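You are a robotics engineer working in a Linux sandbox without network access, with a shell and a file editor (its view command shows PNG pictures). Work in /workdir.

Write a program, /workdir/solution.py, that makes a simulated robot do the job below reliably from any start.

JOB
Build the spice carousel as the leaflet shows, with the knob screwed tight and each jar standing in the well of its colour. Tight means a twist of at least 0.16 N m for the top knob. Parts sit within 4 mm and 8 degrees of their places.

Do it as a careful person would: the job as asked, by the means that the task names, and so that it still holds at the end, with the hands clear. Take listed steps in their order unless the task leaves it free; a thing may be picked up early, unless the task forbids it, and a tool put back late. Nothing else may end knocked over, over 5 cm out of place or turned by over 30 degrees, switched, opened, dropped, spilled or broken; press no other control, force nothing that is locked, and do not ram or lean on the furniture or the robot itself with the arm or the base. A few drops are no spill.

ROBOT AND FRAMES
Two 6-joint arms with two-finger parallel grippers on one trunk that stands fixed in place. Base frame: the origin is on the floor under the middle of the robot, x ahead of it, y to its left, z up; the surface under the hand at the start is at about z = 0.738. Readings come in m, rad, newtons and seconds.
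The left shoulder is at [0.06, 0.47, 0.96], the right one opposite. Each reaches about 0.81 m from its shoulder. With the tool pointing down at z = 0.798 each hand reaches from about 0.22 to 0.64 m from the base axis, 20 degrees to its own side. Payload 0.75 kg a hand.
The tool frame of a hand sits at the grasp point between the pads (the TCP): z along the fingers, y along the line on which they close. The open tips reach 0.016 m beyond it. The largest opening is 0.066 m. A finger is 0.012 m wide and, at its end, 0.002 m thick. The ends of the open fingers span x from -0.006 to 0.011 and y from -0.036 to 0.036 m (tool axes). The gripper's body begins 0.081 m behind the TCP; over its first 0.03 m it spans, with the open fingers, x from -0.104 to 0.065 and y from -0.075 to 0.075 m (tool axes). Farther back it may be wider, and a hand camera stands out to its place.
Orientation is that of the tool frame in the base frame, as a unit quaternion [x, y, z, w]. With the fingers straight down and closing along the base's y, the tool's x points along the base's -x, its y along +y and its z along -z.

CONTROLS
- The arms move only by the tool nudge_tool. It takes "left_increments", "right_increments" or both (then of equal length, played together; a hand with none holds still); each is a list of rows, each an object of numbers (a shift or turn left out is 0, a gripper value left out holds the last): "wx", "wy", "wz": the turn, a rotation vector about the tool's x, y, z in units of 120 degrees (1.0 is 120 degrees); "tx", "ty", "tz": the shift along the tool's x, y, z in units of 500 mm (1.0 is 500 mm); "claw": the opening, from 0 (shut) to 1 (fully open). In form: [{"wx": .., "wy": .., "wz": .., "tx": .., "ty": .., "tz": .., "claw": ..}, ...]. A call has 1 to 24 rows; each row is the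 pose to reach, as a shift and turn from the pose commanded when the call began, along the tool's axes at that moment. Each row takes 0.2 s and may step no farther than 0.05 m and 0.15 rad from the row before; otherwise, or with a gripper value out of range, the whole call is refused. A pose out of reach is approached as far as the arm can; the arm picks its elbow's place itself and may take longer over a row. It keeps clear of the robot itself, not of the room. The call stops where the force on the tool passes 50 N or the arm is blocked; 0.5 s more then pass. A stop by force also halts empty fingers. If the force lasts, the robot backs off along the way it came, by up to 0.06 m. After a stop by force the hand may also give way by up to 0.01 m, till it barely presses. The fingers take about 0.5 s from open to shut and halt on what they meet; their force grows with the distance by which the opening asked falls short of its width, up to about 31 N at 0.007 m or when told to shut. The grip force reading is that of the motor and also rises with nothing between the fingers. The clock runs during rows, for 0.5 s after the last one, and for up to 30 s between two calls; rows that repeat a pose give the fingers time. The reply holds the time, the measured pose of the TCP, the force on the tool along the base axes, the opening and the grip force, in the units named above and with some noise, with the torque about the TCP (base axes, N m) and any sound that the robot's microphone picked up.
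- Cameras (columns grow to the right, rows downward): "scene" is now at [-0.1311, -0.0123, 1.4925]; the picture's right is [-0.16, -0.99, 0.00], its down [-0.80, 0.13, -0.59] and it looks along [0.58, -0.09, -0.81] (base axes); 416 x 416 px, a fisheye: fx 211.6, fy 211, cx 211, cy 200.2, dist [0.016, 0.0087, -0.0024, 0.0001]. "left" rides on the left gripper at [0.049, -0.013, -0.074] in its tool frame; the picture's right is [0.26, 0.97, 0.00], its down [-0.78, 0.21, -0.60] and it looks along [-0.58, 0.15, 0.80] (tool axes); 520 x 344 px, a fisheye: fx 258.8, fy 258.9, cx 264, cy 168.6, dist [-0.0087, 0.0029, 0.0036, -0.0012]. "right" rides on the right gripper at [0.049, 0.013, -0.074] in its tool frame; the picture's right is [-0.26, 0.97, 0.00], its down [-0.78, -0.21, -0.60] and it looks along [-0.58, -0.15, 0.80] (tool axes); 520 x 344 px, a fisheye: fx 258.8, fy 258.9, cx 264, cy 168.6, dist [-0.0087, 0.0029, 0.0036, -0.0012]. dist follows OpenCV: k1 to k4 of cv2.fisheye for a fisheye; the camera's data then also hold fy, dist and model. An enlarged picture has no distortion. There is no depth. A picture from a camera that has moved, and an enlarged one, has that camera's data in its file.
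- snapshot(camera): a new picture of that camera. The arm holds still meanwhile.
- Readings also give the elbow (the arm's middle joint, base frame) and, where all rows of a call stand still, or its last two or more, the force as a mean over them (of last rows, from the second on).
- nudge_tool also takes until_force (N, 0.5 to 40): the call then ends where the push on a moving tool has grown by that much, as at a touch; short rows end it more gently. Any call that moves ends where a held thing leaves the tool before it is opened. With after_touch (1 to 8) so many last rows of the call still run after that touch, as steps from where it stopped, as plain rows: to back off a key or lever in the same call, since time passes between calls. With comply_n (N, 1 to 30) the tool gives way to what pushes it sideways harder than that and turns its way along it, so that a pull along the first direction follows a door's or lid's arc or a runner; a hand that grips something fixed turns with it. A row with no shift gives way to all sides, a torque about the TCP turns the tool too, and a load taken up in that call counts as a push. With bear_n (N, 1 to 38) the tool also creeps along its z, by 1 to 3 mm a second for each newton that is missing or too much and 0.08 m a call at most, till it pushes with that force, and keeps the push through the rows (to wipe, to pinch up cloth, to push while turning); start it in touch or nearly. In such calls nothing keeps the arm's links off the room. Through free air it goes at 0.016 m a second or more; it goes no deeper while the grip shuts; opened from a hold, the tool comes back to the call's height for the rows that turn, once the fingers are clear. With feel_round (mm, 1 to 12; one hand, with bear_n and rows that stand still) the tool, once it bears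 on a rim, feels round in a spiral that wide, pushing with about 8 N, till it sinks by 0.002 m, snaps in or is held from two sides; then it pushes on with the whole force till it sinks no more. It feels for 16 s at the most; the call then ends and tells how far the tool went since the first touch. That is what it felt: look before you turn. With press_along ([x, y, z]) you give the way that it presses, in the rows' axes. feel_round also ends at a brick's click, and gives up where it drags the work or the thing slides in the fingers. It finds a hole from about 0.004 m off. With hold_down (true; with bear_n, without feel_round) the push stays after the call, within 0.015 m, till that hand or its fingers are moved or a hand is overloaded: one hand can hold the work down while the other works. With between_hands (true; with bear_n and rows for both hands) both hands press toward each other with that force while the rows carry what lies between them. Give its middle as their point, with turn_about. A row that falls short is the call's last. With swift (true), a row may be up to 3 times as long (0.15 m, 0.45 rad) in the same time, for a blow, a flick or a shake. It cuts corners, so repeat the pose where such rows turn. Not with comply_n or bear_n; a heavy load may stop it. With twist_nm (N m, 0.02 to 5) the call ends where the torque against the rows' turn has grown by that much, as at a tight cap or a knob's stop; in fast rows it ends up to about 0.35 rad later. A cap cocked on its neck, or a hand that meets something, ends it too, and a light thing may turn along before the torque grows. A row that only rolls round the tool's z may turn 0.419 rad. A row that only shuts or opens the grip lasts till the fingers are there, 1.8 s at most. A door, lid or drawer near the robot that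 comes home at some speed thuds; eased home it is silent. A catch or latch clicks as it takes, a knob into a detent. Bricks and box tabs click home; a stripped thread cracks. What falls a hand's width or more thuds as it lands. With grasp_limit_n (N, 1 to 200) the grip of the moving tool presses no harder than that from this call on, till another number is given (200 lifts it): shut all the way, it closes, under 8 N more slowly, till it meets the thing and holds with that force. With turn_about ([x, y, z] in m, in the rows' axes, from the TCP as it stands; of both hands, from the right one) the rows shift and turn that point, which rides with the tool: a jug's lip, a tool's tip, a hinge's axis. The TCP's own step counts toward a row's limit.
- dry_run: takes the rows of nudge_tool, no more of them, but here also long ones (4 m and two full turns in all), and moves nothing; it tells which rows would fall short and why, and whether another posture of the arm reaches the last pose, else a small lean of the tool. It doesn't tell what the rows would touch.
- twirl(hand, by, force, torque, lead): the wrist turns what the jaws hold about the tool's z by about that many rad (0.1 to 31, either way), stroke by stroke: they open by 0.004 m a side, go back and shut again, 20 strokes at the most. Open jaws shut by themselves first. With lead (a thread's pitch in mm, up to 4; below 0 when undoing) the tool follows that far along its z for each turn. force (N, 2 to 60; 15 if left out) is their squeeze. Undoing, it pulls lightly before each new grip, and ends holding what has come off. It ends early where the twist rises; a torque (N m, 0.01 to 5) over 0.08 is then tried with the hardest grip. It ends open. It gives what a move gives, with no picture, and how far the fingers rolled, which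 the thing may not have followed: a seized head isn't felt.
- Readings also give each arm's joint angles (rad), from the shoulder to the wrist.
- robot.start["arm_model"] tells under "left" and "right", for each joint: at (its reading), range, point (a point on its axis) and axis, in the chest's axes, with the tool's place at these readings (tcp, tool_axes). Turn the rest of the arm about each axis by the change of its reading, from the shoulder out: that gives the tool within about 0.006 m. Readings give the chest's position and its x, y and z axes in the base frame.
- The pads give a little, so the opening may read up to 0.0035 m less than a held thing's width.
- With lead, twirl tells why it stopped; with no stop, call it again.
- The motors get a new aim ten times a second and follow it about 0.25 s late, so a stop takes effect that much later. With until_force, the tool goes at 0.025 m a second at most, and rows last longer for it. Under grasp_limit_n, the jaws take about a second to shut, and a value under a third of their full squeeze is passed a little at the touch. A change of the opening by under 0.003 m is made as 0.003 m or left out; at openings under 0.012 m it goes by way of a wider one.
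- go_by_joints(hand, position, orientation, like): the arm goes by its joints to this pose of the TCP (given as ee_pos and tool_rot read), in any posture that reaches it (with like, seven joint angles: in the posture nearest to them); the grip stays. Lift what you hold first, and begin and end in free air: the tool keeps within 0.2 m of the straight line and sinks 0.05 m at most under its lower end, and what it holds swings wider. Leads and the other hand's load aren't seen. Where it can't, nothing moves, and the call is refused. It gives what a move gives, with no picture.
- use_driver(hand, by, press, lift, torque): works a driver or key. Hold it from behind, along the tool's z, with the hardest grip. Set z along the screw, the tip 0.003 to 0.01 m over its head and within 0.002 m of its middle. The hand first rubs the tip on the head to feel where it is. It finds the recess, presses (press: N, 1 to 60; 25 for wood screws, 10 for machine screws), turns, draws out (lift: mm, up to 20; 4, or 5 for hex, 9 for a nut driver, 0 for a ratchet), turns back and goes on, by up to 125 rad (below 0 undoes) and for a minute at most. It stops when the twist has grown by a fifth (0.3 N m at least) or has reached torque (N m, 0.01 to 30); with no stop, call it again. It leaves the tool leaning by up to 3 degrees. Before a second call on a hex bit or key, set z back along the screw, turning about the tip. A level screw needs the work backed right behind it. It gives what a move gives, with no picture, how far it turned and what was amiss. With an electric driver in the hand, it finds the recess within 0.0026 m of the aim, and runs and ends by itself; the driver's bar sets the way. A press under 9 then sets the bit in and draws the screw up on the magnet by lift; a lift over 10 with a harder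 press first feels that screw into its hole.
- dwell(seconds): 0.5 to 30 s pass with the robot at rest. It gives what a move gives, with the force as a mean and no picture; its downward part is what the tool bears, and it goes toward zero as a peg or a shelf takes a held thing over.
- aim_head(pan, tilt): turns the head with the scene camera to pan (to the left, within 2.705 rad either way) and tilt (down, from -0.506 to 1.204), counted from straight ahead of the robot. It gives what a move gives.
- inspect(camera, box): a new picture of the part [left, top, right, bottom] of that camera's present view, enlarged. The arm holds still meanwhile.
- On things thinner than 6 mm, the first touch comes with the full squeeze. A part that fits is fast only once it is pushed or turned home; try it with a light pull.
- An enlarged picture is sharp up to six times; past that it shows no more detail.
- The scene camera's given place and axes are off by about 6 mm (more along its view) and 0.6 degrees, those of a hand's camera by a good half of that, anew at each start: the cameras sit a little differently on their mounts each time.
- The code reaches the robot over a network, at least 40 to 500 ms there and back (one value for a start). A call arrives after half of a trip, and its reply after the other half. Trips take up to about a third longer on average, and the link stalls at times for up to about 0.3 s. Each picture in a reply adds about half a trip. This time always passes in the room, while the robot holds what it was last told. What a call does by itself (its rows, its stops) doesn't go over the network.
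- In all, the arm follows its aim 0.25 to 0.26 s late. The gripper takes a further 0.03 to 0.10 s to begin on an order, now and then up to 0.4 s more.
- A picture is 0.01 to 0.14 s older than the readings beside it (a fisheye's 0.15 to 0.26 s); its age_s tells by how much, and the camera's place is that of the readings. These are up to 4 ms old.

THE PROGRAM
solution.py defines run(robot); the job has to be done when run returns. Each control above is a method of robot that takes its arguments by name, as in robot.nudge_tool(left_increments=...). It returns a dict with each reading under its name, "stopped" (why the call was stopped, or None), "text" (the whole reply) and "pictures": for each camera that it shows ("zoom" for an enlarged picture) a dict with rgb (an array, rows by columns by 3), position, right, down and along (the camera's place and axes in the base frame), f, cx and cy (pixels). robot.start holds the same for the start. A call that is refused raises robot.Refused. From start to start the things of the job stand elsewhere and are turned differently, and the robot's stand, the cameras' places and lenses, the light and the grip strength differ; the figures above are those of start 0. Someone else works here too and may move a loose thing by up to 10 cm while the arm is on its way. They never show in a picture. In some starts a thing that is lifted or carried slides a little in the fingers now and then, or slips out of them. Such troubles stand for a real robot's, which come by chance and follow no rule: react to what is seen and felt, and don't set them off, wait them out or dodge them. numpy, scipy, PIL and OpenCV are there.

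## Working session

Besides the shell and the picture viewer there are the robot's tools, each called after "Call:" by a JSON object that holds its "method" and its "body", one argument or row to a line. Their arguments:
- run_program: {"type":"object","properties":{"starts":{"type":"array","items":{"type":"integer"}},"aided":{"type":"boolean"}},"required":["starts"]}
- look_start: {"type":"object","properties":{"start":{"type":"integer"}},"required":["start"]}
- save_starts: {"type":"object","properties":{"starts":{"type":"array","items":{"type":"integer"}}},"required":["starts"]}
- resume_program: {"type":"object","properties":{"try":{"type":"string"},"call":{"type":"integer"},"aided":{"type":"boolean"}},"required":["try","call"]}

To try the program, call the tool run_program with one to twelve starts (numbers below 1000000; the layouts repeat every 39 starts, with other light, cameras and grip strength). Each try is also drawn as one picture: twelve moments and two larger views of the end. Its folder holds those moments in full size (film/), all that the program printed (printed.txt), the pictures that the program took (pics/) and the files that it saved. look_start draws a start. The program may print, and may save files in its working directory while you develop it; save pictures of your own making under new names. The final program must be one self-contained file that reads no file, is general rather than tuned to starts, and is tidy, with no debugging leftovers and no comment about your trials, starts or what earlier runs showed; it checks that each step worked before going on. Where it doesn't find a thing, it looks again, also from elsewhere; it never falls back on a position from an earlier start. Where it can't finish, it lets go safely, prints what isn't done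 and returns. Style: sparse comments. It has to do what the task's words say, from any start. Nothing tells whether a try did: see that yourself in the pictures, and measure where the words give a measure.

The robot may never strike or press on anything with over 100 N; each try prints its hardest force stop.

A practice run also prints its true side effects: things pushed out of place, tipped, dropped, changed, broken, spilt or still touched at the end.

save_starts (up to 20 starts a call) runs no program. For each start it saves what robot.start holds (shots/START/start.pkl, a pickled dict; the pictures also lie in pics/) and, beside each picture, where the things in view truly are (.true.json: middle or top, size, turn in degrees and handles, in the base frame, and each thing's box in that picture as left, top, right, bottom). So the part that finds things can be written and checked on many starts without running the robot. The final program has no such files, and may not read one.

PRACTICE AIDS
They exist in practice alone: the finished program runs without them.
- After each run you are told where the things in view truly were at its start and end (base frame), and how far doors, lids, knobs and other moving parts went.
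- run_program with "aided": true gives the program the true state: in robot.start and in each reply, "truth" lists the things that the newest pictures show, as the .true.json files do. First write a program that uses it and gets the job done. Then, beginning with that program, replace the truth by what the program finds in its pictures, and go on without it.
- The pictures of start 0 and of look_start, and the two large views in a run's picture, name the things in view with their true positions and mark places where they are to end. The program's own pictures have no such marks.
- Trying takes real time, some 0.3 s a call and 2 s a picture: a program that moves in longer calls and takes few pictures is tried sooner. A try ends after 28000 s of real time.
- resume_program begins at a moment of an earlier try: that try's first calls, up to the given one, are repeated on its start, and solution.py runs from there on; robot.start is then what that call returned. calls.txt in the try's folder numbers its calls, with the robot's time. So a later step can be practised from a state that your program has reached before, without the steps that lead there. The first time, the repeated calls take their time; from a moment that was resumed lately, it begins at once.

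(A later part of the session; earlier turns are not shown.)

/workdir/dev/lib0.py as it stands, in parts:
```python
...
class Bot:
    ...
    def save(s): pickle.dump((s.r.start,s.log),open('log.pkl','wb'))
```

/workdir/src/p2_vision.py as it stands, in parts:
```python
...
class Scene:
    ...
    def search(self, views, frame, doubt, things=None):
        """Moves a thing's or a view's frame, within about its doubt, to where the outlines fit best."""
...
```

View /workdir/runs/055_start2034/film.png

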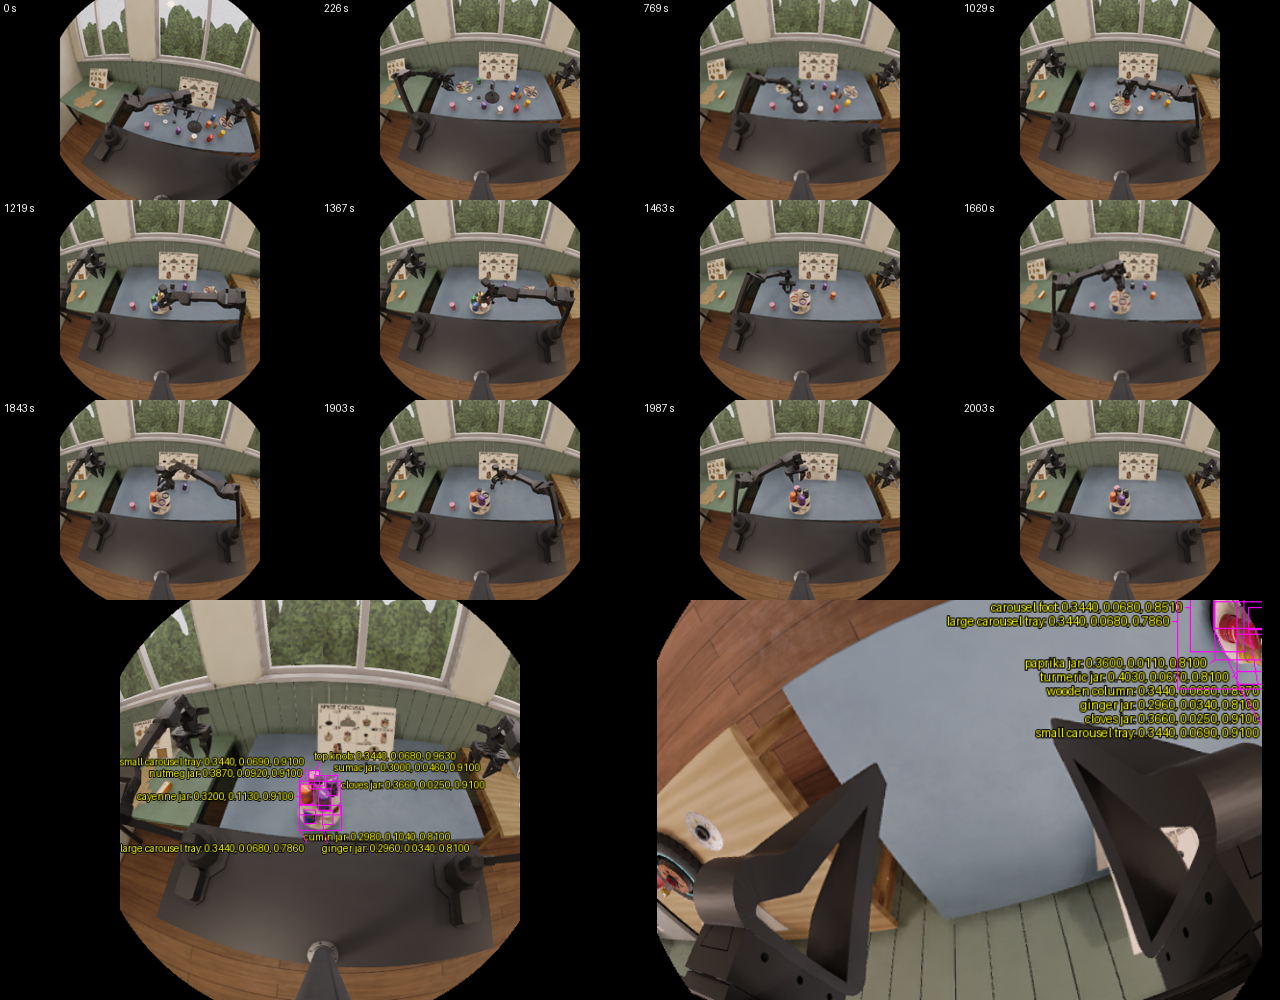

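View /workdir/runs/055_start2032/film.png

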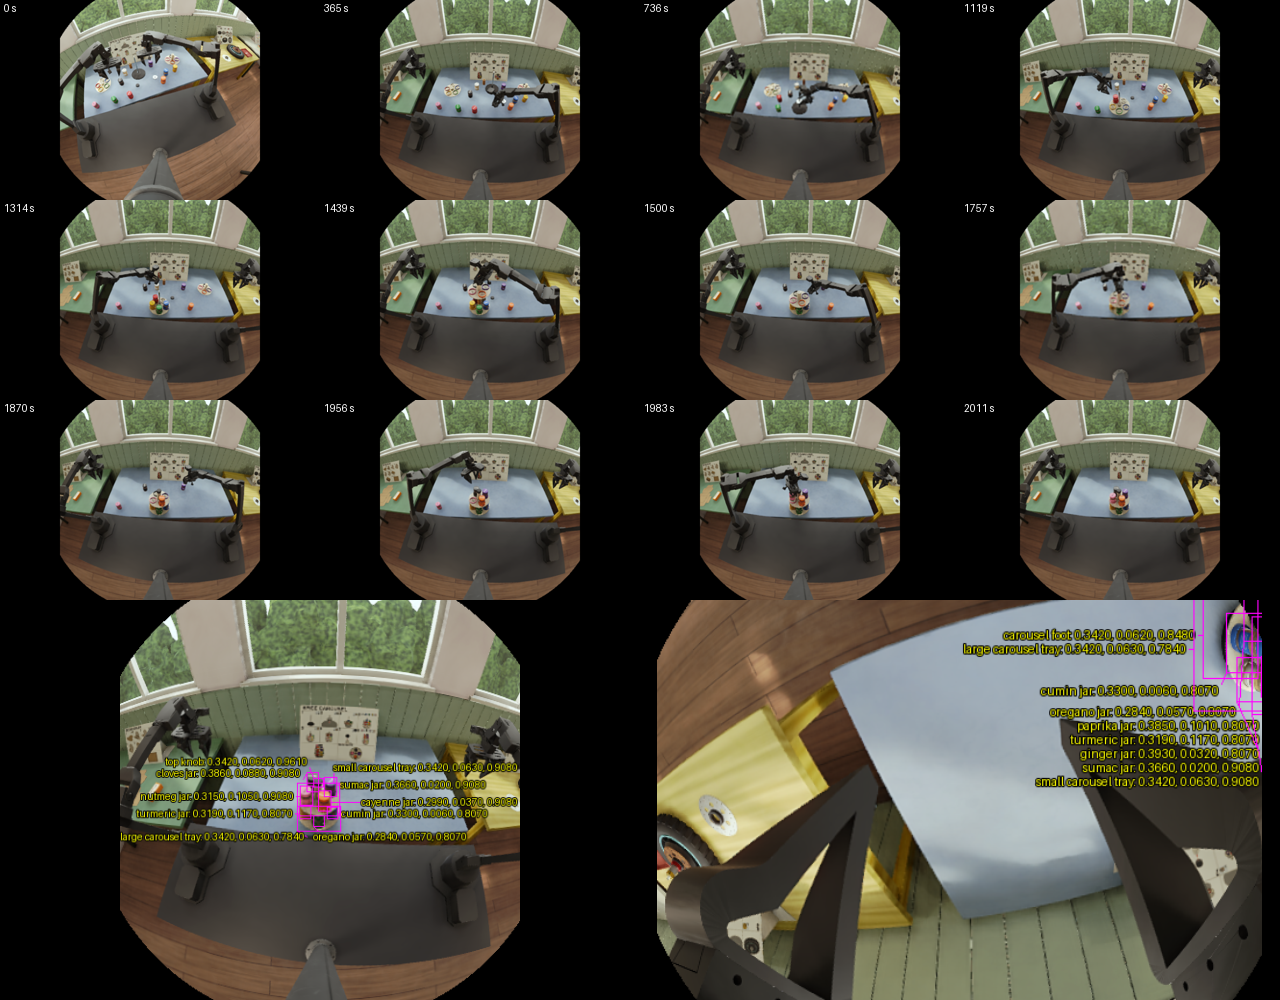

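```bash
cd /workdir; ls -la solution.py; wc -l solution.py; ls runs | tail -15; for d in runs/055_start20{32,34}; do echo == $d; ls $d; cat $d/printed.txt; done; grep -nE "open\(|pickle|truth|imwrite|\.save\(" solution.py
```

```text
-rw-r--r-- 1 agent agent 99122 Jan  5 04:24 solution.py
2049 solution.py
054_start111
054_start112
054_start113
055_start2025
055_start2026
055_start2027
055_start2028
055_start2029
055_start2030
055_start2031
055_start2032
055_start2033
055_start2034
055_start2037
055_start2038
== runs/055_start2032
calls.txt
film
film.png
pics
printed.txt
solution.py
Looking again, since the foot is not where it was thought to be.
Looking again, since the left arm stopped: stopped in row 4 (left hand): the held thing left the tool; the commanded pose is now the measured one.
The carousel is built; the knob took 0.27 N m.
== runs/055_start2034
calls.txt
film
film.png
pics
printed.txt
solution.py
Looking again, since the foot is not where it was thought to be.
Looking again, since the large tray does not sit well in the hand.
Looking again, since the right arm stopped: stopped in row 5 (right hand): the held thing left the tool; the commanded pose is now the measured one.
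The carousel is built; the knob took 0.29 N m.
```

```bash
cd /workdir; for d in runs/055_start*; do cmp -s $d/solution.py solution.py && s=same || s=DIFF; echo "$d $s pics=$(ls $d/pics/*.png | wc -l) last: $(ls $d/pics/*.png | sort -V | tail -4 | xargs -n1 basename | tr '\n' ' ')"; done; ls runs/055_start2032/film; for d in runs/055_start20{32,34}; do echo == $d; grep -n -i "left the tool" $d/calls.txt | cut -c1-300; wc -l $d/calls.txt; tail -5 $d/calls.txt | cut -c1-200; done
```

```text
runs/055_start2025 same pics=365 last: 1141_zoom.png 1142_zoom.png 1143_zoom.png 1144_zoom.png 
runs/055_start2026 same pics=411 last: 1135_zoom.png 1136_zoom.png 1137_zoom.png 1138_zoom.png 
runs/055_start2027 same pics=286 last: 1092_zoom.png 1093_zoom.png 1094_zoom.png 1095_zoom.png 
runs/055_start2028 same pics=243 last: 1062_zoom.png 1063_zoom.png 1064_zoom.png 1065_zoom.png 
runs/055_start2029 same pics=306 last: 981_zoom.png 982_zoom.png 983_zoom.png 984_zoom.png 
runs/055_start2030 same pics=256 last: 1012_zoom.png 1013_zoom.png 1014_zoom.png 1015_zoom.png 
runs/055_start2031 same pics=316 last: 1067_zoom.png 1068_zoom.png 1069_zoom.png 1070_zoom.png 
runs/055_start2032 same pics=359 last: 1266_zoom.png 1267_zoom.png 1268_zoom.png 1269_zoom.png 
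runs/055_start2033 same pics=265 last: 1008_zoom.png 1009_zoom.png 1010_zoom.png 1011_zoom.png 
runs/055_start2034 same pics=395 last: 1276_zoom.png 1277_zoom.png 1278_zoom.png 1279_zoom.png 
runs/055_start2037 same pics=320 last: 1076_zoom.png 1077_zoom.png 1078_zoom.png 1079_zoom.png 
runs/055_start2038 same pics=339 last: 1090_zoom.png 1091_zoom.png 1092_zoom.png 1093_zoom.png 
00_0s.png
01_365s.png
02_736s.png
03_1119s.png
04_1314s.png
05_1439s.png
06_1500s.png
07_1757s.png
08_1870s.png
09_1956s.png
10_1983s.png
11_2011s.png
== runs/055_start2032
1239 runs/055_start2032/calls.txt
1235 2002.5 s inspect
1236 2002.6 s inspect
1237 2002.8 s inspect
1238 2009.5 s nudge_tool
1239 2011.0 s nudge_tool
== runs/055_start2034
1249 runs/055_start2034/calls.txt
1245 1993.9 s inspect
1246 1994.1 s inspect
1247 1994.4 s inspect
1248 2001.2 s nudge_tool
1249 2002.5 s nudge_tool
```

```bash
cd /workdir; tail -170 solution.py
```

```text
        for _ in range(30):
            depth = min(STROKE / 2 if press else STROKE, thing.at[2] - seat + 3 * MM)
            gain = self.stroke(arm, thing, place, max(depth, 3 * MM), press)
            press = press + 4 if gain < STROKE / 2 else 0.0
            if depth < STROKE and thing.at[2] < seat + 5 * MM or press > 8:
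                return

    def work_down(self, arm, bearing):
        """The bearing may sit tighter on the rod than in the pads. So it is twisted down under
        a light push and gripped anew now and then, lower down while the foot leaves room."""
        foot, place, seat = self.scene.foot, bearing.pose, self.scene.seat_of(bearing)[2]
        tool = self.tool_for(bearing, np.zeros(3), arm.pose)
        press, gain, height, floor = 4.0, 5 * MM, np.inf, seat - 2 * MM
        for _ in range(25):
            for _ in range(5):
                gain = self.stroke(arm, bearing, place, np.clip(min(gain, bearing.at[2] - floor), MM, STROKE), press)
                press = np.clip(press + 2 * (gain < 4 * MM) - 2 * (gain > 0.01), 2, 12)
                if bearing.at[2] < floor:
                    break
            self.let_go(arm, bearing, foot)
            self.sight(arm, bearing)
            if not seat + MM < bearing.at[2] < height - MM:
                return
            place, height = upright(place, bearing.middle - bearing.height / 2 * Z), bearing.at[2]
            if height < seat + 0.08:  # too near the rod for the hand to right a tilt
                bearing.attach(foot, place)
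            lower, floor = (4 * MM, seat + 0.014) if height > seat + 0.02 else (0.0, seat - 2 * MM)
            arm.settle(shifted(tool, origin(place) - lower * Z), MM, 1.5 * MM)
            self.close_on(arm, bearing)
        raise Trouble('the bearing does not go down the rod')

    def regrip(self, arm, knob):
        """Lets go of the knob, turns the hand back and takes the knob again right on its axis.
        Returns the twist that the empty hand reads."""
        self.let_go(arm, knob, self.scene.foot)
        arm.spin(-SPIN_END, 0.4)
        idle = arm.turn_on(0.06)
        self.sight(arm, knob)
        tool = self.planner.tools_on(knob, np.eye(4), 0)[0]
        arm.settle(upright(arm.pose @ inv(tool), knob.at) @ tool, 0.6 * MM, 1.5 * MM)
        self.close_on(arm, knob)
        return idle

    def tighten(self, arm, idle):
        """Turns on in small steps till the knob bears the twist, and returns the most that it bore."""
        arm.relax(FIRM_PRESS)
        twists, most = [0, 0], 0.0
        while most < TIGHT_TWIST and len(twists) < 32:
            twists.append(arm.turn_on(0.025) - idle)
            most = max(most, np.mean(twists[-3:]))
        return most

    def screw_down(self, arm, knob):
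        """Runs the knob down stroke by stroke. Pressing on it keeps the foot from turning along."""
        idle, self.knob_twist = [], 0.0
        for _ in range(16):
            arm.relax(LIGHT_PRESS)
            snug = arm.spin(SPIN_END, 0.12, twist_nm=SNUG_TWIST)
            seated = knob.at[2] < self.scene.seat_of(knob)[2] + 5 * MM
            if snug and not seated:
                arm.relax(-4.0)
                arm.spin(-SPIN_END, 0.12)
                if not self.thread_catches(arm):
                    raise Trouble('the knob sat askew on its thread')
            idle.append(self.regrip(arm, knob))
            if seated and (snug or len(idle) > 8):
                before, self.knob_twist = self.knob_twist, self.tighten(arm, np.mean(idle))
                if self.knob_twist > TIGHT_TWIST or min(before, self.knob_twist) > LEAST_TWIST:
                    return
        raise Trouble('the knob does not get tight')

    def fasten(self, arm, thing):
        """Takes the held thing the rest of its way, lets go and sees how it sits."""
        scene = self.scene
        if thing.kind == 'knob' and self.hold.lean == 0:
            self.screw_down(arm, thing)
        elif thing.kind == 'bearing':
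            self.work_down(arm, thing)
        elif thing.kind in STACK[:-1]:
            self.slide_down(arm, thing)
        self.pushes[thing] += 1
        self.release(arm, thing, self.scene.support_of(thing))
        views = [arm.look()]
        if thing.kind == 'knob':
            self.survey()
        self.head.look()
        views.append(self.close_up(scene.foot))
        doubts = scene.freedom(scene.foot, 3, 1.5)
        doubts[thing] = doubts.get(thing, 0) + (spread(1.5) if thing.colour else spread(z=2))
        if not self.track(views, doubts) or scene.match(views, [thing])[0] < FAIR_MATCH:
            raise Trouble(f'the {thing.name} is not seen in its place')
        if self.pushes[thing] > 2 and not self.is_done(thing):
            raise Trouble(f'the {thing.name} does not go all the way down')

    def is_done(self, thing):
        if not thing.known or thing.parent is not self.scene.support_of(thing):
            return False
        off = thing.at - self.scene.seat_of(thing)
        if thing.kind == 'knob':
            return self.knob_twist > LEAST_TWIST and off[2] < 5 * MM
        proud = (4 if self.pushes[thing] < 2 else 6) * MM
        return norm(off[:2]) < 4 * MM and off[2] < proud and tilt_of(thing.pose) < 6 * DEG

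    def bring(self, thing):
        """Makes one move toward getting this thing to its place."""
        scene, planner = self.scene, self.planner
        seat, keep_clear = scene.seat_of(thing), planner.surround(scene.foot.at)
        screwing = thing.kind == 'knob' and (thing.parent is scene.foot or not planner.hemmed_in[thing])
        puts = planner.seatings(thing, [0] if screwing else LEANS)
        if thing.parent is scene.foot:
            move = planner.pair(puts, puts)
        else:
            move = planner.pair(planner.takes(thing, thing.pose, {lean for _, lean in puts}), puts)
        if not move:
            self.clear_away(thing, keep_clear, puts)
        elif move.take.blockers or move.put.blockers:
            blocker = (move.take.blockers + move.put.blockers)[0]
            self.clear_away(blocker, np.vstack([keep_clear, move.take.swept, move.put.swept]))
        elif thing.parent is scene.foot:
            self.grip(move.put._replace(tool=shifted(move.put.tool, thing.at - seat), place=thing.pose))
            self.fasten(move.put.arm, thing)
        else:
            self.take(move.take)
            self.insert(move.put, {'jar': 13, 'knob': 4}.get(thing.kind, 8) * MM)
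            self.fasten(move.put.arm, thing)

    def open_steps(self):
        return [thing for thing in self.steps if not self.is_done(thing)]

    def work(self):
        """Does the next thing that is due; tells whether the carousel is finished."""
        foot = self.scene.foot
        if self.planner.borders is None:
            self.first_survey()
        elif not self.open_steps():
            for arm in self.arms:
                self.rest(arm)
            self.survey()
            return not self.open_steps()
        elif not (foot.known and self.open_steps()[0].known):
            raise Trouble('a part that is due cannot be seen')
        elif self.work_spot is None or norm(foot.at - self.work_spot) > 0.022 and len(self.scene.riding(foot)) == 1:
            self.place_foot()
        else:
            self.bring(self.open_steps()[0])
        return False

    def build(self):
        troubles, upset = Counter(), False
        for _ in range(70):
            try:
                if upset and self.planner.borders is not None:
                    self.recover()
                upset = False
                if max(troubles.values(), default=0) > PATIENCE or self.work():
                    return
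            except (Trouble, ValueError) as trouble:
                print(f'Looking again, since {trouble}.')
                upset = True
                troubles[len(self.open_steps())] += 1
                if max(troubles.values()) > PATIENCE + 2:
                    return


def run(robot):
    builder = Builder(robot)
    builder.build()
    builder.stand_down()
    left = ', '.join(thing.name for thing in builder.open_steps())
    print(f'Not done: {left}.' if left else f'The carousel is built; the knob took {builder.knob_twist:.2f} N m.')
```

```bash
cd /workdir; mkdir -p dev/out; cat > dev/endviews.py <<'E'
import glob, re, json
from PIL import Image, ImageDraw
runs = sorted(glob.glob('runs/055_start*'))
for k in range(2):
    sheet = Image.new('RGB', (4*400, 6*260))
    for r, d in enumerate(runs[6*k:6*k+6]):
        pics = sorted(glob.glob(d+'/pics/*.png'), key=lambda p: int(re.search(r'/(\d+)_[a-z]+\.png', p).group(1)))
        print(d, [p.split('/')[-1] for p in pics[-14:]])
E
python3 dev/endviews.py; ls dev; cat runs/055_start2032/pics/1269_zoom.json; ls runs/055_start2032/pics | grep -c true
```

```text
runs/055_start2025 ['1120_scene.png', '1122_left.png', '1131_left.png', '1132_scene.png', '1133_zoom.png', '1136_scene.png', '1137_zoom.png', '1138_zoom.png', '1139_zoom.png', '1140_zoom.png', '1141_zoom.png', '1142_zoom.png', '1143_zoom.png', '1144_zoom.png']
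runs/055_start2026 ['1114_scene.png', '1116_right.png', '1126_right.png', '1127_scene.png', '1128_zoom.png', '1130_scene.png', '1131_zoom.png', '1132_zoom.png', '1133_zoom.png', '1134_zoom.png', '1135_zoom.png', '1136_zoom.png', '1137_zoom.png', '1138_zoom.png']
runs/055_start2027 ['1072_scene.png', '1074_right.png', '1082_right.png', '1083_scene.png', '1084_zoom.png', '1087_scene.png', '1088_zoom.png', '1089_zoom.png', '1090_zoom.png', '1091_zoom.png', '1092_zoom.png', '1093_zoom.png', '1094_zoom.png', '1095_zoom.png']
runs/055_start2028 ['1043_scene.png', '1045_right.png', '1053_right.png', '1054_scene.png', '1055_zoom.png', '1057_scene.png', '1058_zoom.png', '1059_zoom.png', '1060_zoom.png', '1061_zoom.png', '1062_zoom.png', '1063_zoom.png', '1064_zoom.png', '1065_zoom.png']
runs/055_start2029 ['961_scene.png', '963_left.png', '972_left.png', '973_scene.png', '974_zoom.png', '976_scene.png', '977_zoom.png', '978_zoom.png', '979_zoom.png', '980_zoom.png', '981_zoom.png', '982_zoom.png', '983_zoom.png', '984_zoom.png']
runs/055_start2030 ['993_scene.png', '995_left.png', '1003_left.png', '1004_scene.png', '1005_zoom.png', '1007_scene.png', '1008_zoom.png', '1009_zoom.png', '1010_zoom.png', '1011_zoom.png', '1012_zoom.png', '1013_zoom.png', '1014_zoom.png', '1015_zoom.png']
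runs/055_start2031 ['1045_scene.png', '1047_left.png', '1057_left.png', '1058_scene.png', '1059_zoom.png', '1062_scene.png', '1063_zoom.png', '1064_zoom.png', '1065_zoom.png', '1066_zoom.png', '1067_zoom.png', '1068_zoom.png', '1069_zoom.png', '1070_zoom.png']
runs/055_start2032 ['1246_scene.png', '1248_left.png', '1257_left.png', '1258_scene.png', '1259_zoom.png', '1261_scene.png', '1262_zoom.png', '1263_zoom.png', '1264_zoom.png', '1265_zoom.png', '1266_zoom.png', '1267_zoom.png', '1268_zoom.png', '1269_zoom.png']
runs/055_start2033 ['989_scene.png', '991_left.png', '999_left.png', '1000_scene.png', '1001_zoom.png', '1003_scene.png', '1004_zoom.png', '1005_zoom.png', '1006_zoom.png', '1007_zoom.png', '1008_zoom.png', '1009_zoom.png', '1010_zoom.png', '1011_zoom.png']
runs/055_start2034 ['1253_scene.png', '1255_left.png', '1267_left.png', '1268_scene.png', '1269_zoom.png', '1271_scene.png', '1272_zoom.png', '1273_zoom.png', '1274_zoom.png', '1275_zoom.png', '1276_zoom.png', '1277_zoom.png', '1278_zoom.png', '1279_zoom.png']
runs/055_start2037 ['1053_scene.png', '1055_left.png', '1067_left.png', '1068_scene.png', '1069_zoom.png', '1071_scene.png', '1072_zoom.png', '1073_zoom.png', '1074_zoom.png', '1075_zoom.png', '1076_zoom.png', '1077_zoom.png', '1078_zoom.png', '1079_zoom.png']
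runs/055_start2038 ['1067_scene.png', '1069_left.png', '1080_left.png', '1081_scene.png', '1082_zoom.png', '1085_scene.png', '1086_zoom.png', '1087_zoom.png', '1088_zoom.png', '1089_zoom.png', '1090_zoom.png', '1091_zoom.png', '1092_zoom.png', '1093_zoom.png']
T2.pkl
T30.pkl
a.txt
b.txt
build.sh
cal1.pkl
cases
cases.py
close.pkl
col.pkl
e1.py
ed.py
endviews.py
fit0.py
haul.py
ins.py
ins2.py
kin0.py
knob1.py
knobcases.pkl
lay.py
lay1.png
lay2.png
lib0.py
live.py
load.py
m.png
m2.png
mkcases.py
mont.py
moves.py
out
pics.py
psim.py
pull.py
rb.sh
reach.py
replay.py
resume.py
rod.py
shape.py
slid.py
slips.py
snap.py
st.py
states
stop1.py
stopn.py
sum.py
t1.py
t10.py
t11.py
t12.py
t13.py
t14.py
t15.py
t16.py
t2.py
t3.py
t4.py
t5.py
t6.py
t7.py
t8.py
t9.py
tfind.py
tgauge.py
tlose.py
tr.sh
trace.py
tw.py
tx.py
wd.py
wrap.py
x1.py
x2.py
x3.py
x4.py
x5.py
x_lay.py
xknob.py
{"position": [-0.1283, 0.0079, 1.4953], "right": [0.1004, -0.9949, 0.0], "down": [-0.7803, -0.0788, -0.6204], "along": [0.6173, 0.0623, -0.7843], "f": 899.2, "cx": -248.8, "cy": 300.2, "age_s": 0.188}0
```

```bash
cd /workdir; cat > dev/endviews.py <<'E'
import glob, re
from PIL import Image, ImageDraw
runs = sorted(glob.glob('runs/055_start*'))
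for k in range(2):
    sheet = Image.new('RGB', (3*500, 2*500))
    for r, d in enumerate(runs[6*k:6*k+6]):
        pics = sorted(glob.glob(d+'/pics/*.png'), key=lambda p: int(re.search(r'/(\d+)_[a-z]+\.png', p).group(1)))
        im = Image.open(pics[-10]).convert('RGB').resize((500, 500), Image.LANCZOS)
        ImageDraw.Draw(im).text((5, 5), d[-4:], fill=(255, 255, 0))
        sheet.paste(im, (500*(r % 3), 500*(r//3)))
    sheet.save(f'dev/out/end_{k}.png')
E
python3 dev/endviews.py; for d in runs/055_start20{32,34}; do echo == $d; grep -n "aim_head" $d/calls.txt | tr '\n' ';'; echo; ls $d/pics/*.png | xargs -n1 basename | sort -n | sed 's/.png//; s/_scene/S/; s/_zoom/z/; s/_left/L/; s/_right/R/' | tr '\n' ' '; echo; done
```

```text
== runs/055_start2032
1:1 1.3 s aim_head;52:52 108.6 s aim_head;
000L 000R 000S 005S 006z 007z 008z 009z 010z 011z 012z 013z 017S 018z 020L 023S 024z 026L 030S 031z 033L 036S 037z 039L 043S 044z 046L 052S 053z 055L 059S 060z 065S 066z 067z 068z 069z 070z 071z 072z 073z 076S 077z 079L 082S 083z 085L 089S 090z 092L 094S 095z 097L 101S 102z 104L 109S 110z 112L 115S 116z 118L 120S 121z 123L 127S 128z 130L 136S 137z 139R 141S 142z 144R 147S 148z 150R 152S 153z 155R 158S 159z 161R 166S 167z 169R 172S 173z 175R 177S 178z 179z 181R 184S 185z 187R 192S 194R 197R 204R 206S 207z 209R 216R 221S 222z 224L 227L 233L 235S 236z 238L 245L 251S 253R 256R 305R 308S 310R 313R 319R 321S 322z 324R 331R 335S 337R 340R 349R 353S 354z 356R 374R 389R 402R 415R 428R 443R 453R 470R 475R 476S 477z 483S 484z 486L 489L 496L 499S 500z 502L 503S 504z 530L 531S 532z 536S 537z 539L 542L 548L 554S 555z 556z 557z 558z 559z 560z 561z 562z 566S 567z 569L 572L 578L 580S 581z 583L 590L 594S 595z 597L 600L 608L 612S 613z 615L 622L 626S 627z 629L 632L 639L 642S 643z 645L 654L 655S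 656z 661S 662z 664R 667R 673R 676S 677z 679R 687R 688S 689z 694S 695z 697L 700L 706L 708S 709z 711L 718L 721S 722z 724L 727L 733L 736S 737z 739L 747L 748S 749z 754S 756R 759R 765R 767S 769R 776R 785R 786S 787z 792S 793z 795L 798L 805L 808S 810L 818L 819S 820z 823S 825L 828L 836L 838S 840L 841S 842z 861L 862S 863z 868S 870R 873R 879R 882S 884R 885S 886z 907R 908S 909z 912S 914R 917R 924R 926S 928R 935R 941S 943L 946L 953L 956S 957z 959L 966L 970S 972L 975L 981L 983S 985L 1005L 1020L 1036L 1051L 1063L 1075L 1088L 1116L 1119S 1120z 1121z 1122z 1123z 1124z 1125z 1126z 1127z 1128S 1129z 1132S 1134R 1137R 1144R 1146S 1148R 1156R 1157S 1158z 1161S 1162z 1164R 1167R 1176R 1178S 1180R 1190R 1191S 1192z 1197S 1199L 1202L 1208L 1211S 1213L 1227L 1228S 1229z 1232S 1233z 1235L 1238L 1244L 1246S 1248L 1257L 1258S 1259z 1261S 1262z 1263z 1264z 1265z 1266z 1267z 1268z 1269z 
== runs/055_start2034
1:1 1.3 s aim_head;59:59 114.1 s aim_head;
000L 000R 000S 006S 007z 008z 009z 010z 011z 012z 013z 014z 018S 019z 020z 022L 025S 026z 027z 029L 033S 034z 035z 037L 040S 041z 042z 044L 048S 049z 050z 052L 058S 059z 060z 062L 066S 067z 072S 073z 074z 075z 076z 077z 078z 079z 080z 083S 084z 085z 087L 090S 091z 092z 094L 098S 099z 100z 102L 104S 105z 106z 108L 112S 113z 114z 116L 121S 122z 123z 125L 128S 129z 130z 132L 134S 135z 136z 138L 142S 143z 144z 146L 152S 153z 154z 156R 158S 159z 160z 162R 165S 166z 167z 169R 171S 172z 173z 175R 178S 179z 181R 186S 187z 189R 192S 193z 194z 196R 198S 199z 200z 202R 205S 206z 207z 209R 215S 216z 217z 219L 222L 228L 230S 231z 232z 234L 241L 244S 245z 246z 248L 251L 257L 259S 260z 261z 263L 270L 276S 278R 281R 288R 291S 292z 294R 301R 304S 306R 310R 338R 345S 346z 347z 349L 353L 359L 361S 362z 363z 365L 384L 398L 410L 424L 435L 449L 459L 470L 483L 488L 489S 490z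 494S 495z 497L 500L 507L 511S 512z 513z 514z 516L 520S 521z 522z 523z 524z 525z 526z 527z 528z 531S 532z 533z 535L 542L 545S 546z 547z 549L 552L 559L 563S 564z 565z 566z 568L 569S 570z 595L 596S 597z 602S 603z 605R 608R 614R 616S 618R 626R 627S 628z 632S 633z 635R 638R 646R 649S 651R 662R 663S 664z 669S 670z 672L 675L 683L 685S 686z 687z 689L 697L 698S 699z 703S 704z 705z 707R 710R 716R 719S 720z 722R 730R 731S 732z 736S 737z 739R 742R 748R 751S 752z 754R 762R 763S 764z 768S 769z 771R 774R 780R 782S 783z 785R 792R 795S 796z 798R 801R 810S 811z 812z 813z 814z 815z 816z 817z 818z 823S 824z 826R 830R 839R 842S 843z 845R 863R 864S 865z 868S 870R 873R 881R 884S 885z 887R 888S 889z 907R 908S 909z 914S 915z 917L 923L 929L 931S 932z 934L 941L 944S 946L 949L 956L 958S 960L 976L 990L 1003L 1016L 1031L 1046L 1061L 1076L 1092L 1117L 1120S 1121z 1122z 1123z 1124z 1125z 1126z 1127z 1128z 1129S 1130z 1133S 1135R 1138R 1145R 1148S 1150R 1162R 1163S 1164z 1167S 1168z 1170R 1173R 1182R 1184S 1186R 1200R 1201S 1202z 1205S 1207R 1211R 1218R 1220S 1222R 1232R 1233S 1234z 1239S 1241L 1245L 1251L 1253S 1255L 1267L 1268S 1269z 1271S 1272z 1273z 1274z 1275z 1276z 1277z 1278z 1279z 
```

View /workdir/dev/out/end_0.png

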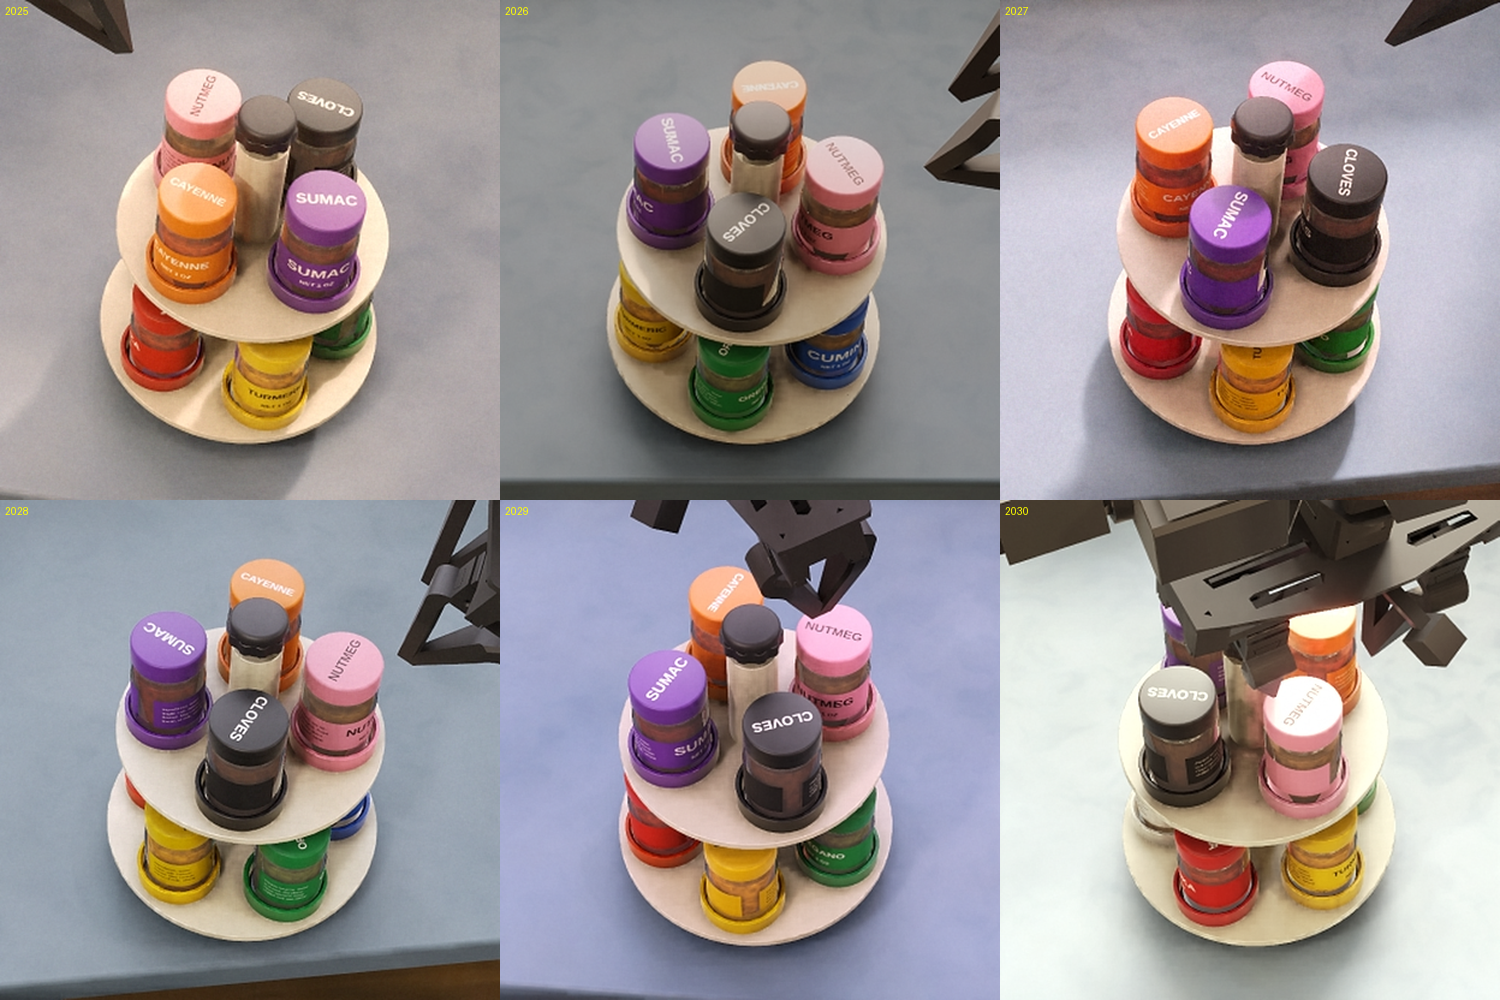

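View /workdir/dev/out/end_1.png

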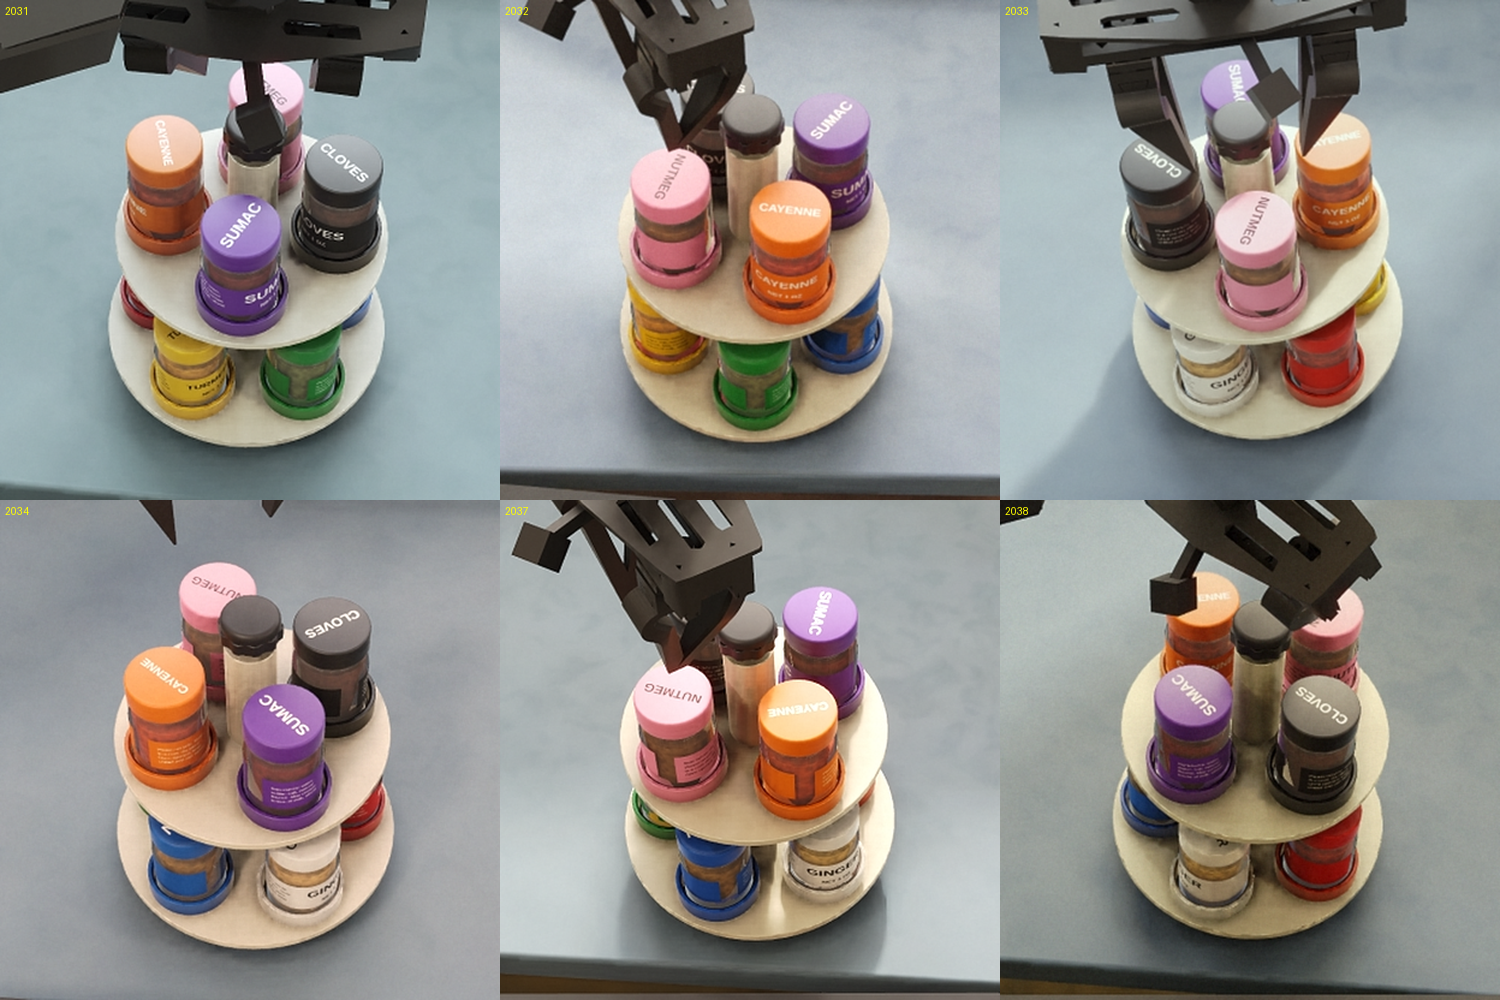

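```bash
cd /workdir; cat > dev/slipviews.py <<'E'
import glob
from PIL import Image, ImageDraw
rows = [('2032', [537, 542, 548, 554]), ('2032', [567, 572, 578, 583]), ('2034', [783, 792, 796, 801]), ('2034', [810, 824, 830, 839])]
sheet = Image.new('RGB', (4*400, 4*330))
for r, (s, ns) in enumerate(rows):
    for c, n in enumerate(ns):
        p = glob.glob(f'runs/055_start{s}/pics/{n}_*.png')[0]
        im = Image.open(p).convert('RGB'); im.thumbnail((400, 330))
        ImageDraw.Draw(im).text((5, 5), f'{s} {n}', fill=(255, 255, 0))
        sheet.paste(im, (400*c, 330*r))
sheet.save('dev/out/slips_055.png')
E
python3 dev/slipviews.py
```

```text
(no output)
```

View /workdir/dev/out/slips_055.png

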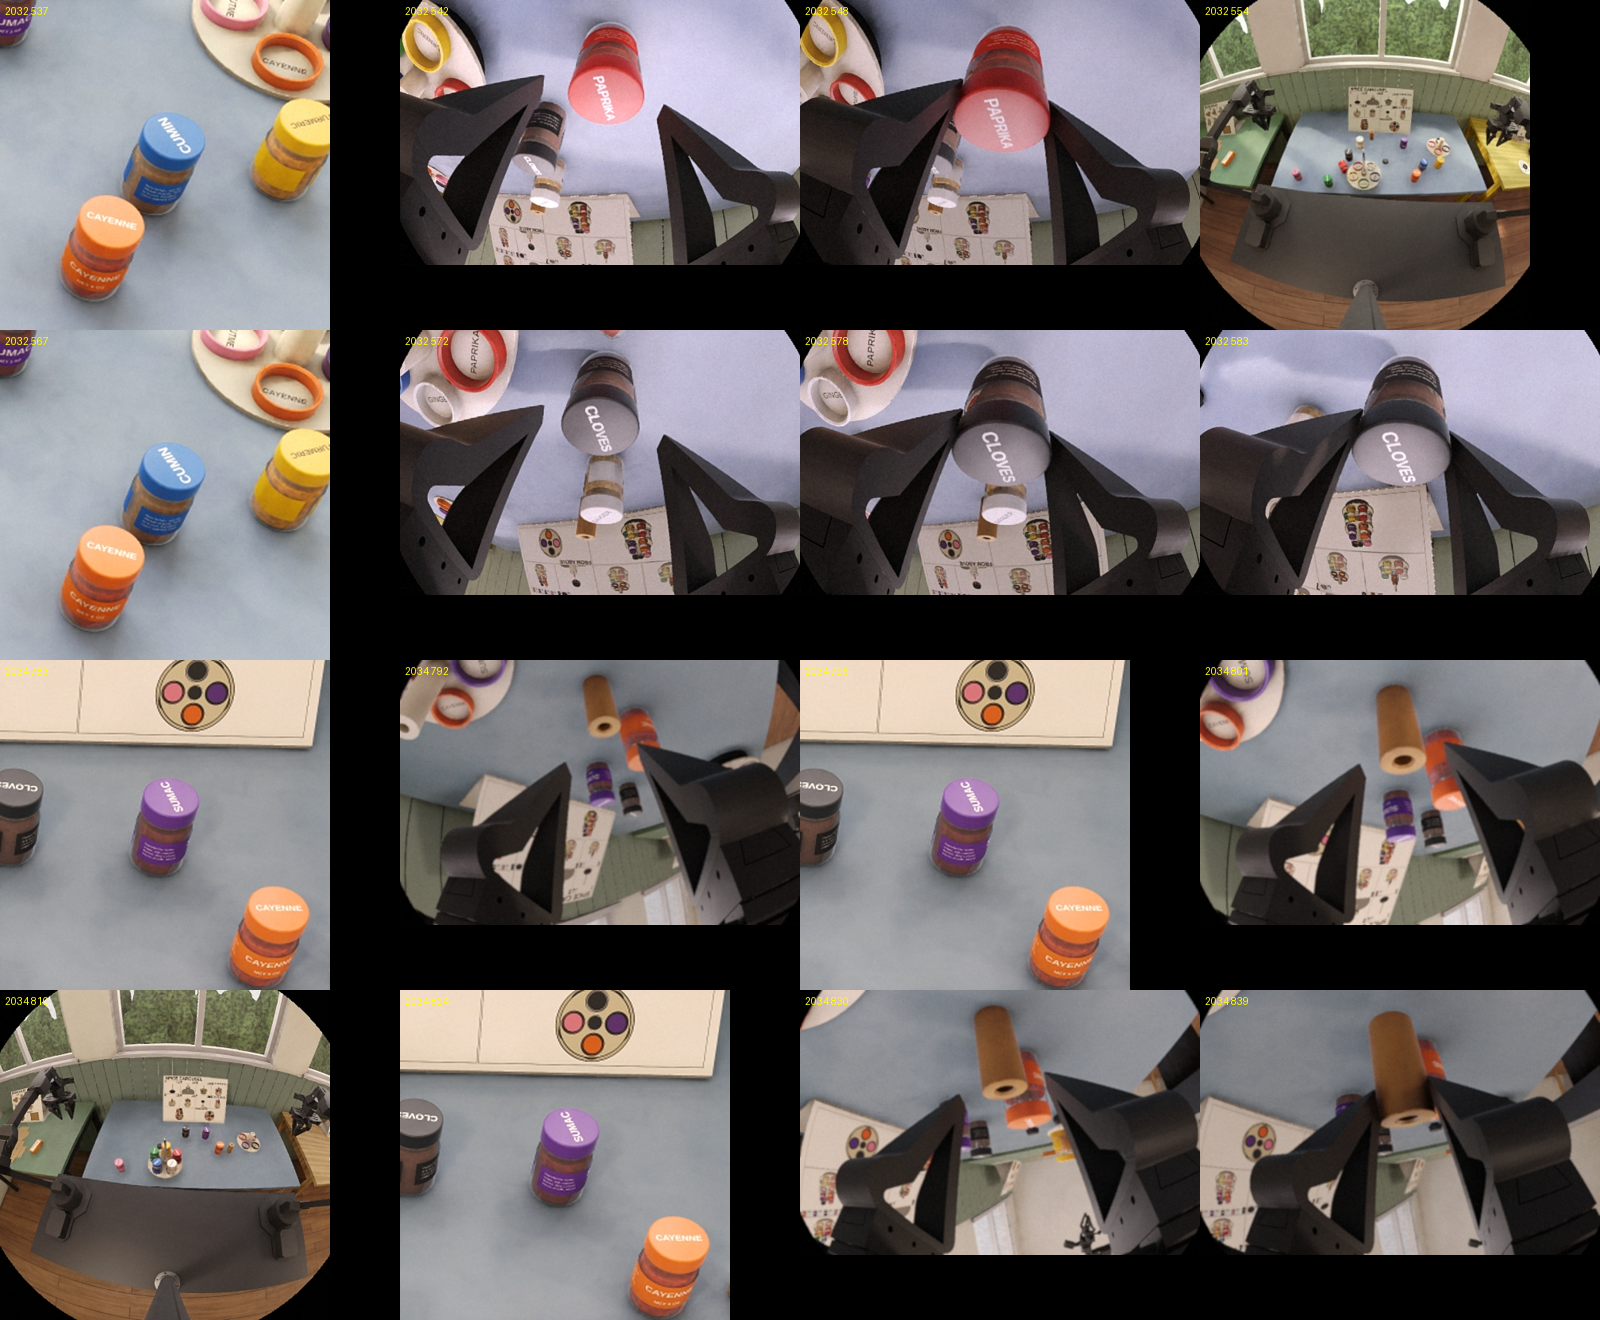

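```bash
cd /workdir; sed -n 778,800p runs/055_start2034/calls.txt; echo; sed -n 535,548p runs/055_start2032/calls.txt; cat > dev/slipviews2.py <<'E'
import glob
from PIL import Image, ImageDraw
rows = [('2032', range(555, 559)), ('2032', range(559, 563)), ('2034', range(811, 815)), ('2034', range(815, 819))]
sheet = Image.new('RGB', (4*330, 4*300))
for r, (s, ns) in enumerate(rows):
    for c, n in enumerate(ns):
        p = glob.glob(f'runs/055_start{s}/pics/{n}_*.png')[0]
        im = Image.open(p).convert('RGB'); im.thumbnail((330, 300))
        ImageDraw.Draw(im).text((5, 5), f'{s} {n}', fill=(255, 255, 0))
        sheet.paste(im, (330*c, 300*r))
sheet.save('dev/out/slips_055b.png')
E
python3 dev/slipviews2.py
```

```text
778 1291.2 s nudge_tool
779 1293.1 s nudge_tool
780 1298.3 s nudge_tool
781 1298.5 s snapshot
782 1298.7 s inspect
783 1299.0 s inspect
784 1299.2 s inspect
785 1299.4 s inspect
786 1299.7 s inspect
787 1299.9 s inspect
788 1300.1 s inspect
789 1300.4 s inspect
790 1308.6 s nudge_tool
791 1309.5 s go_by_joints
792 1315.0 s nudge_tool
793 1316.1 s nudge_tool
794 1316.2 s snapshot
795 1316.5 s inspect
796 1318.1 s dwell
797 1318.2 s snapshot
798 1320.5 s nudge_tool
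799 1321.3 s nudge_tool
800 1322.8 s dwell

535 999.4 s nudge_tool
536 999.6 s snapshot
537 999.8 s inspect
538 1001.4 s dwell
539 1001.5 s snapshot
540 1003.4 s nudge_tool
541 1004.8 s dwell
542 1005.0 s snapshot
543 1006.3 s nudge_tool
544 1007.1 s nudge_tool
545 1008.6 s nudge_tool
546 1010.2 s nudge_tool
547 1011.6 s dwell
548 1011.7 s snapshot
```

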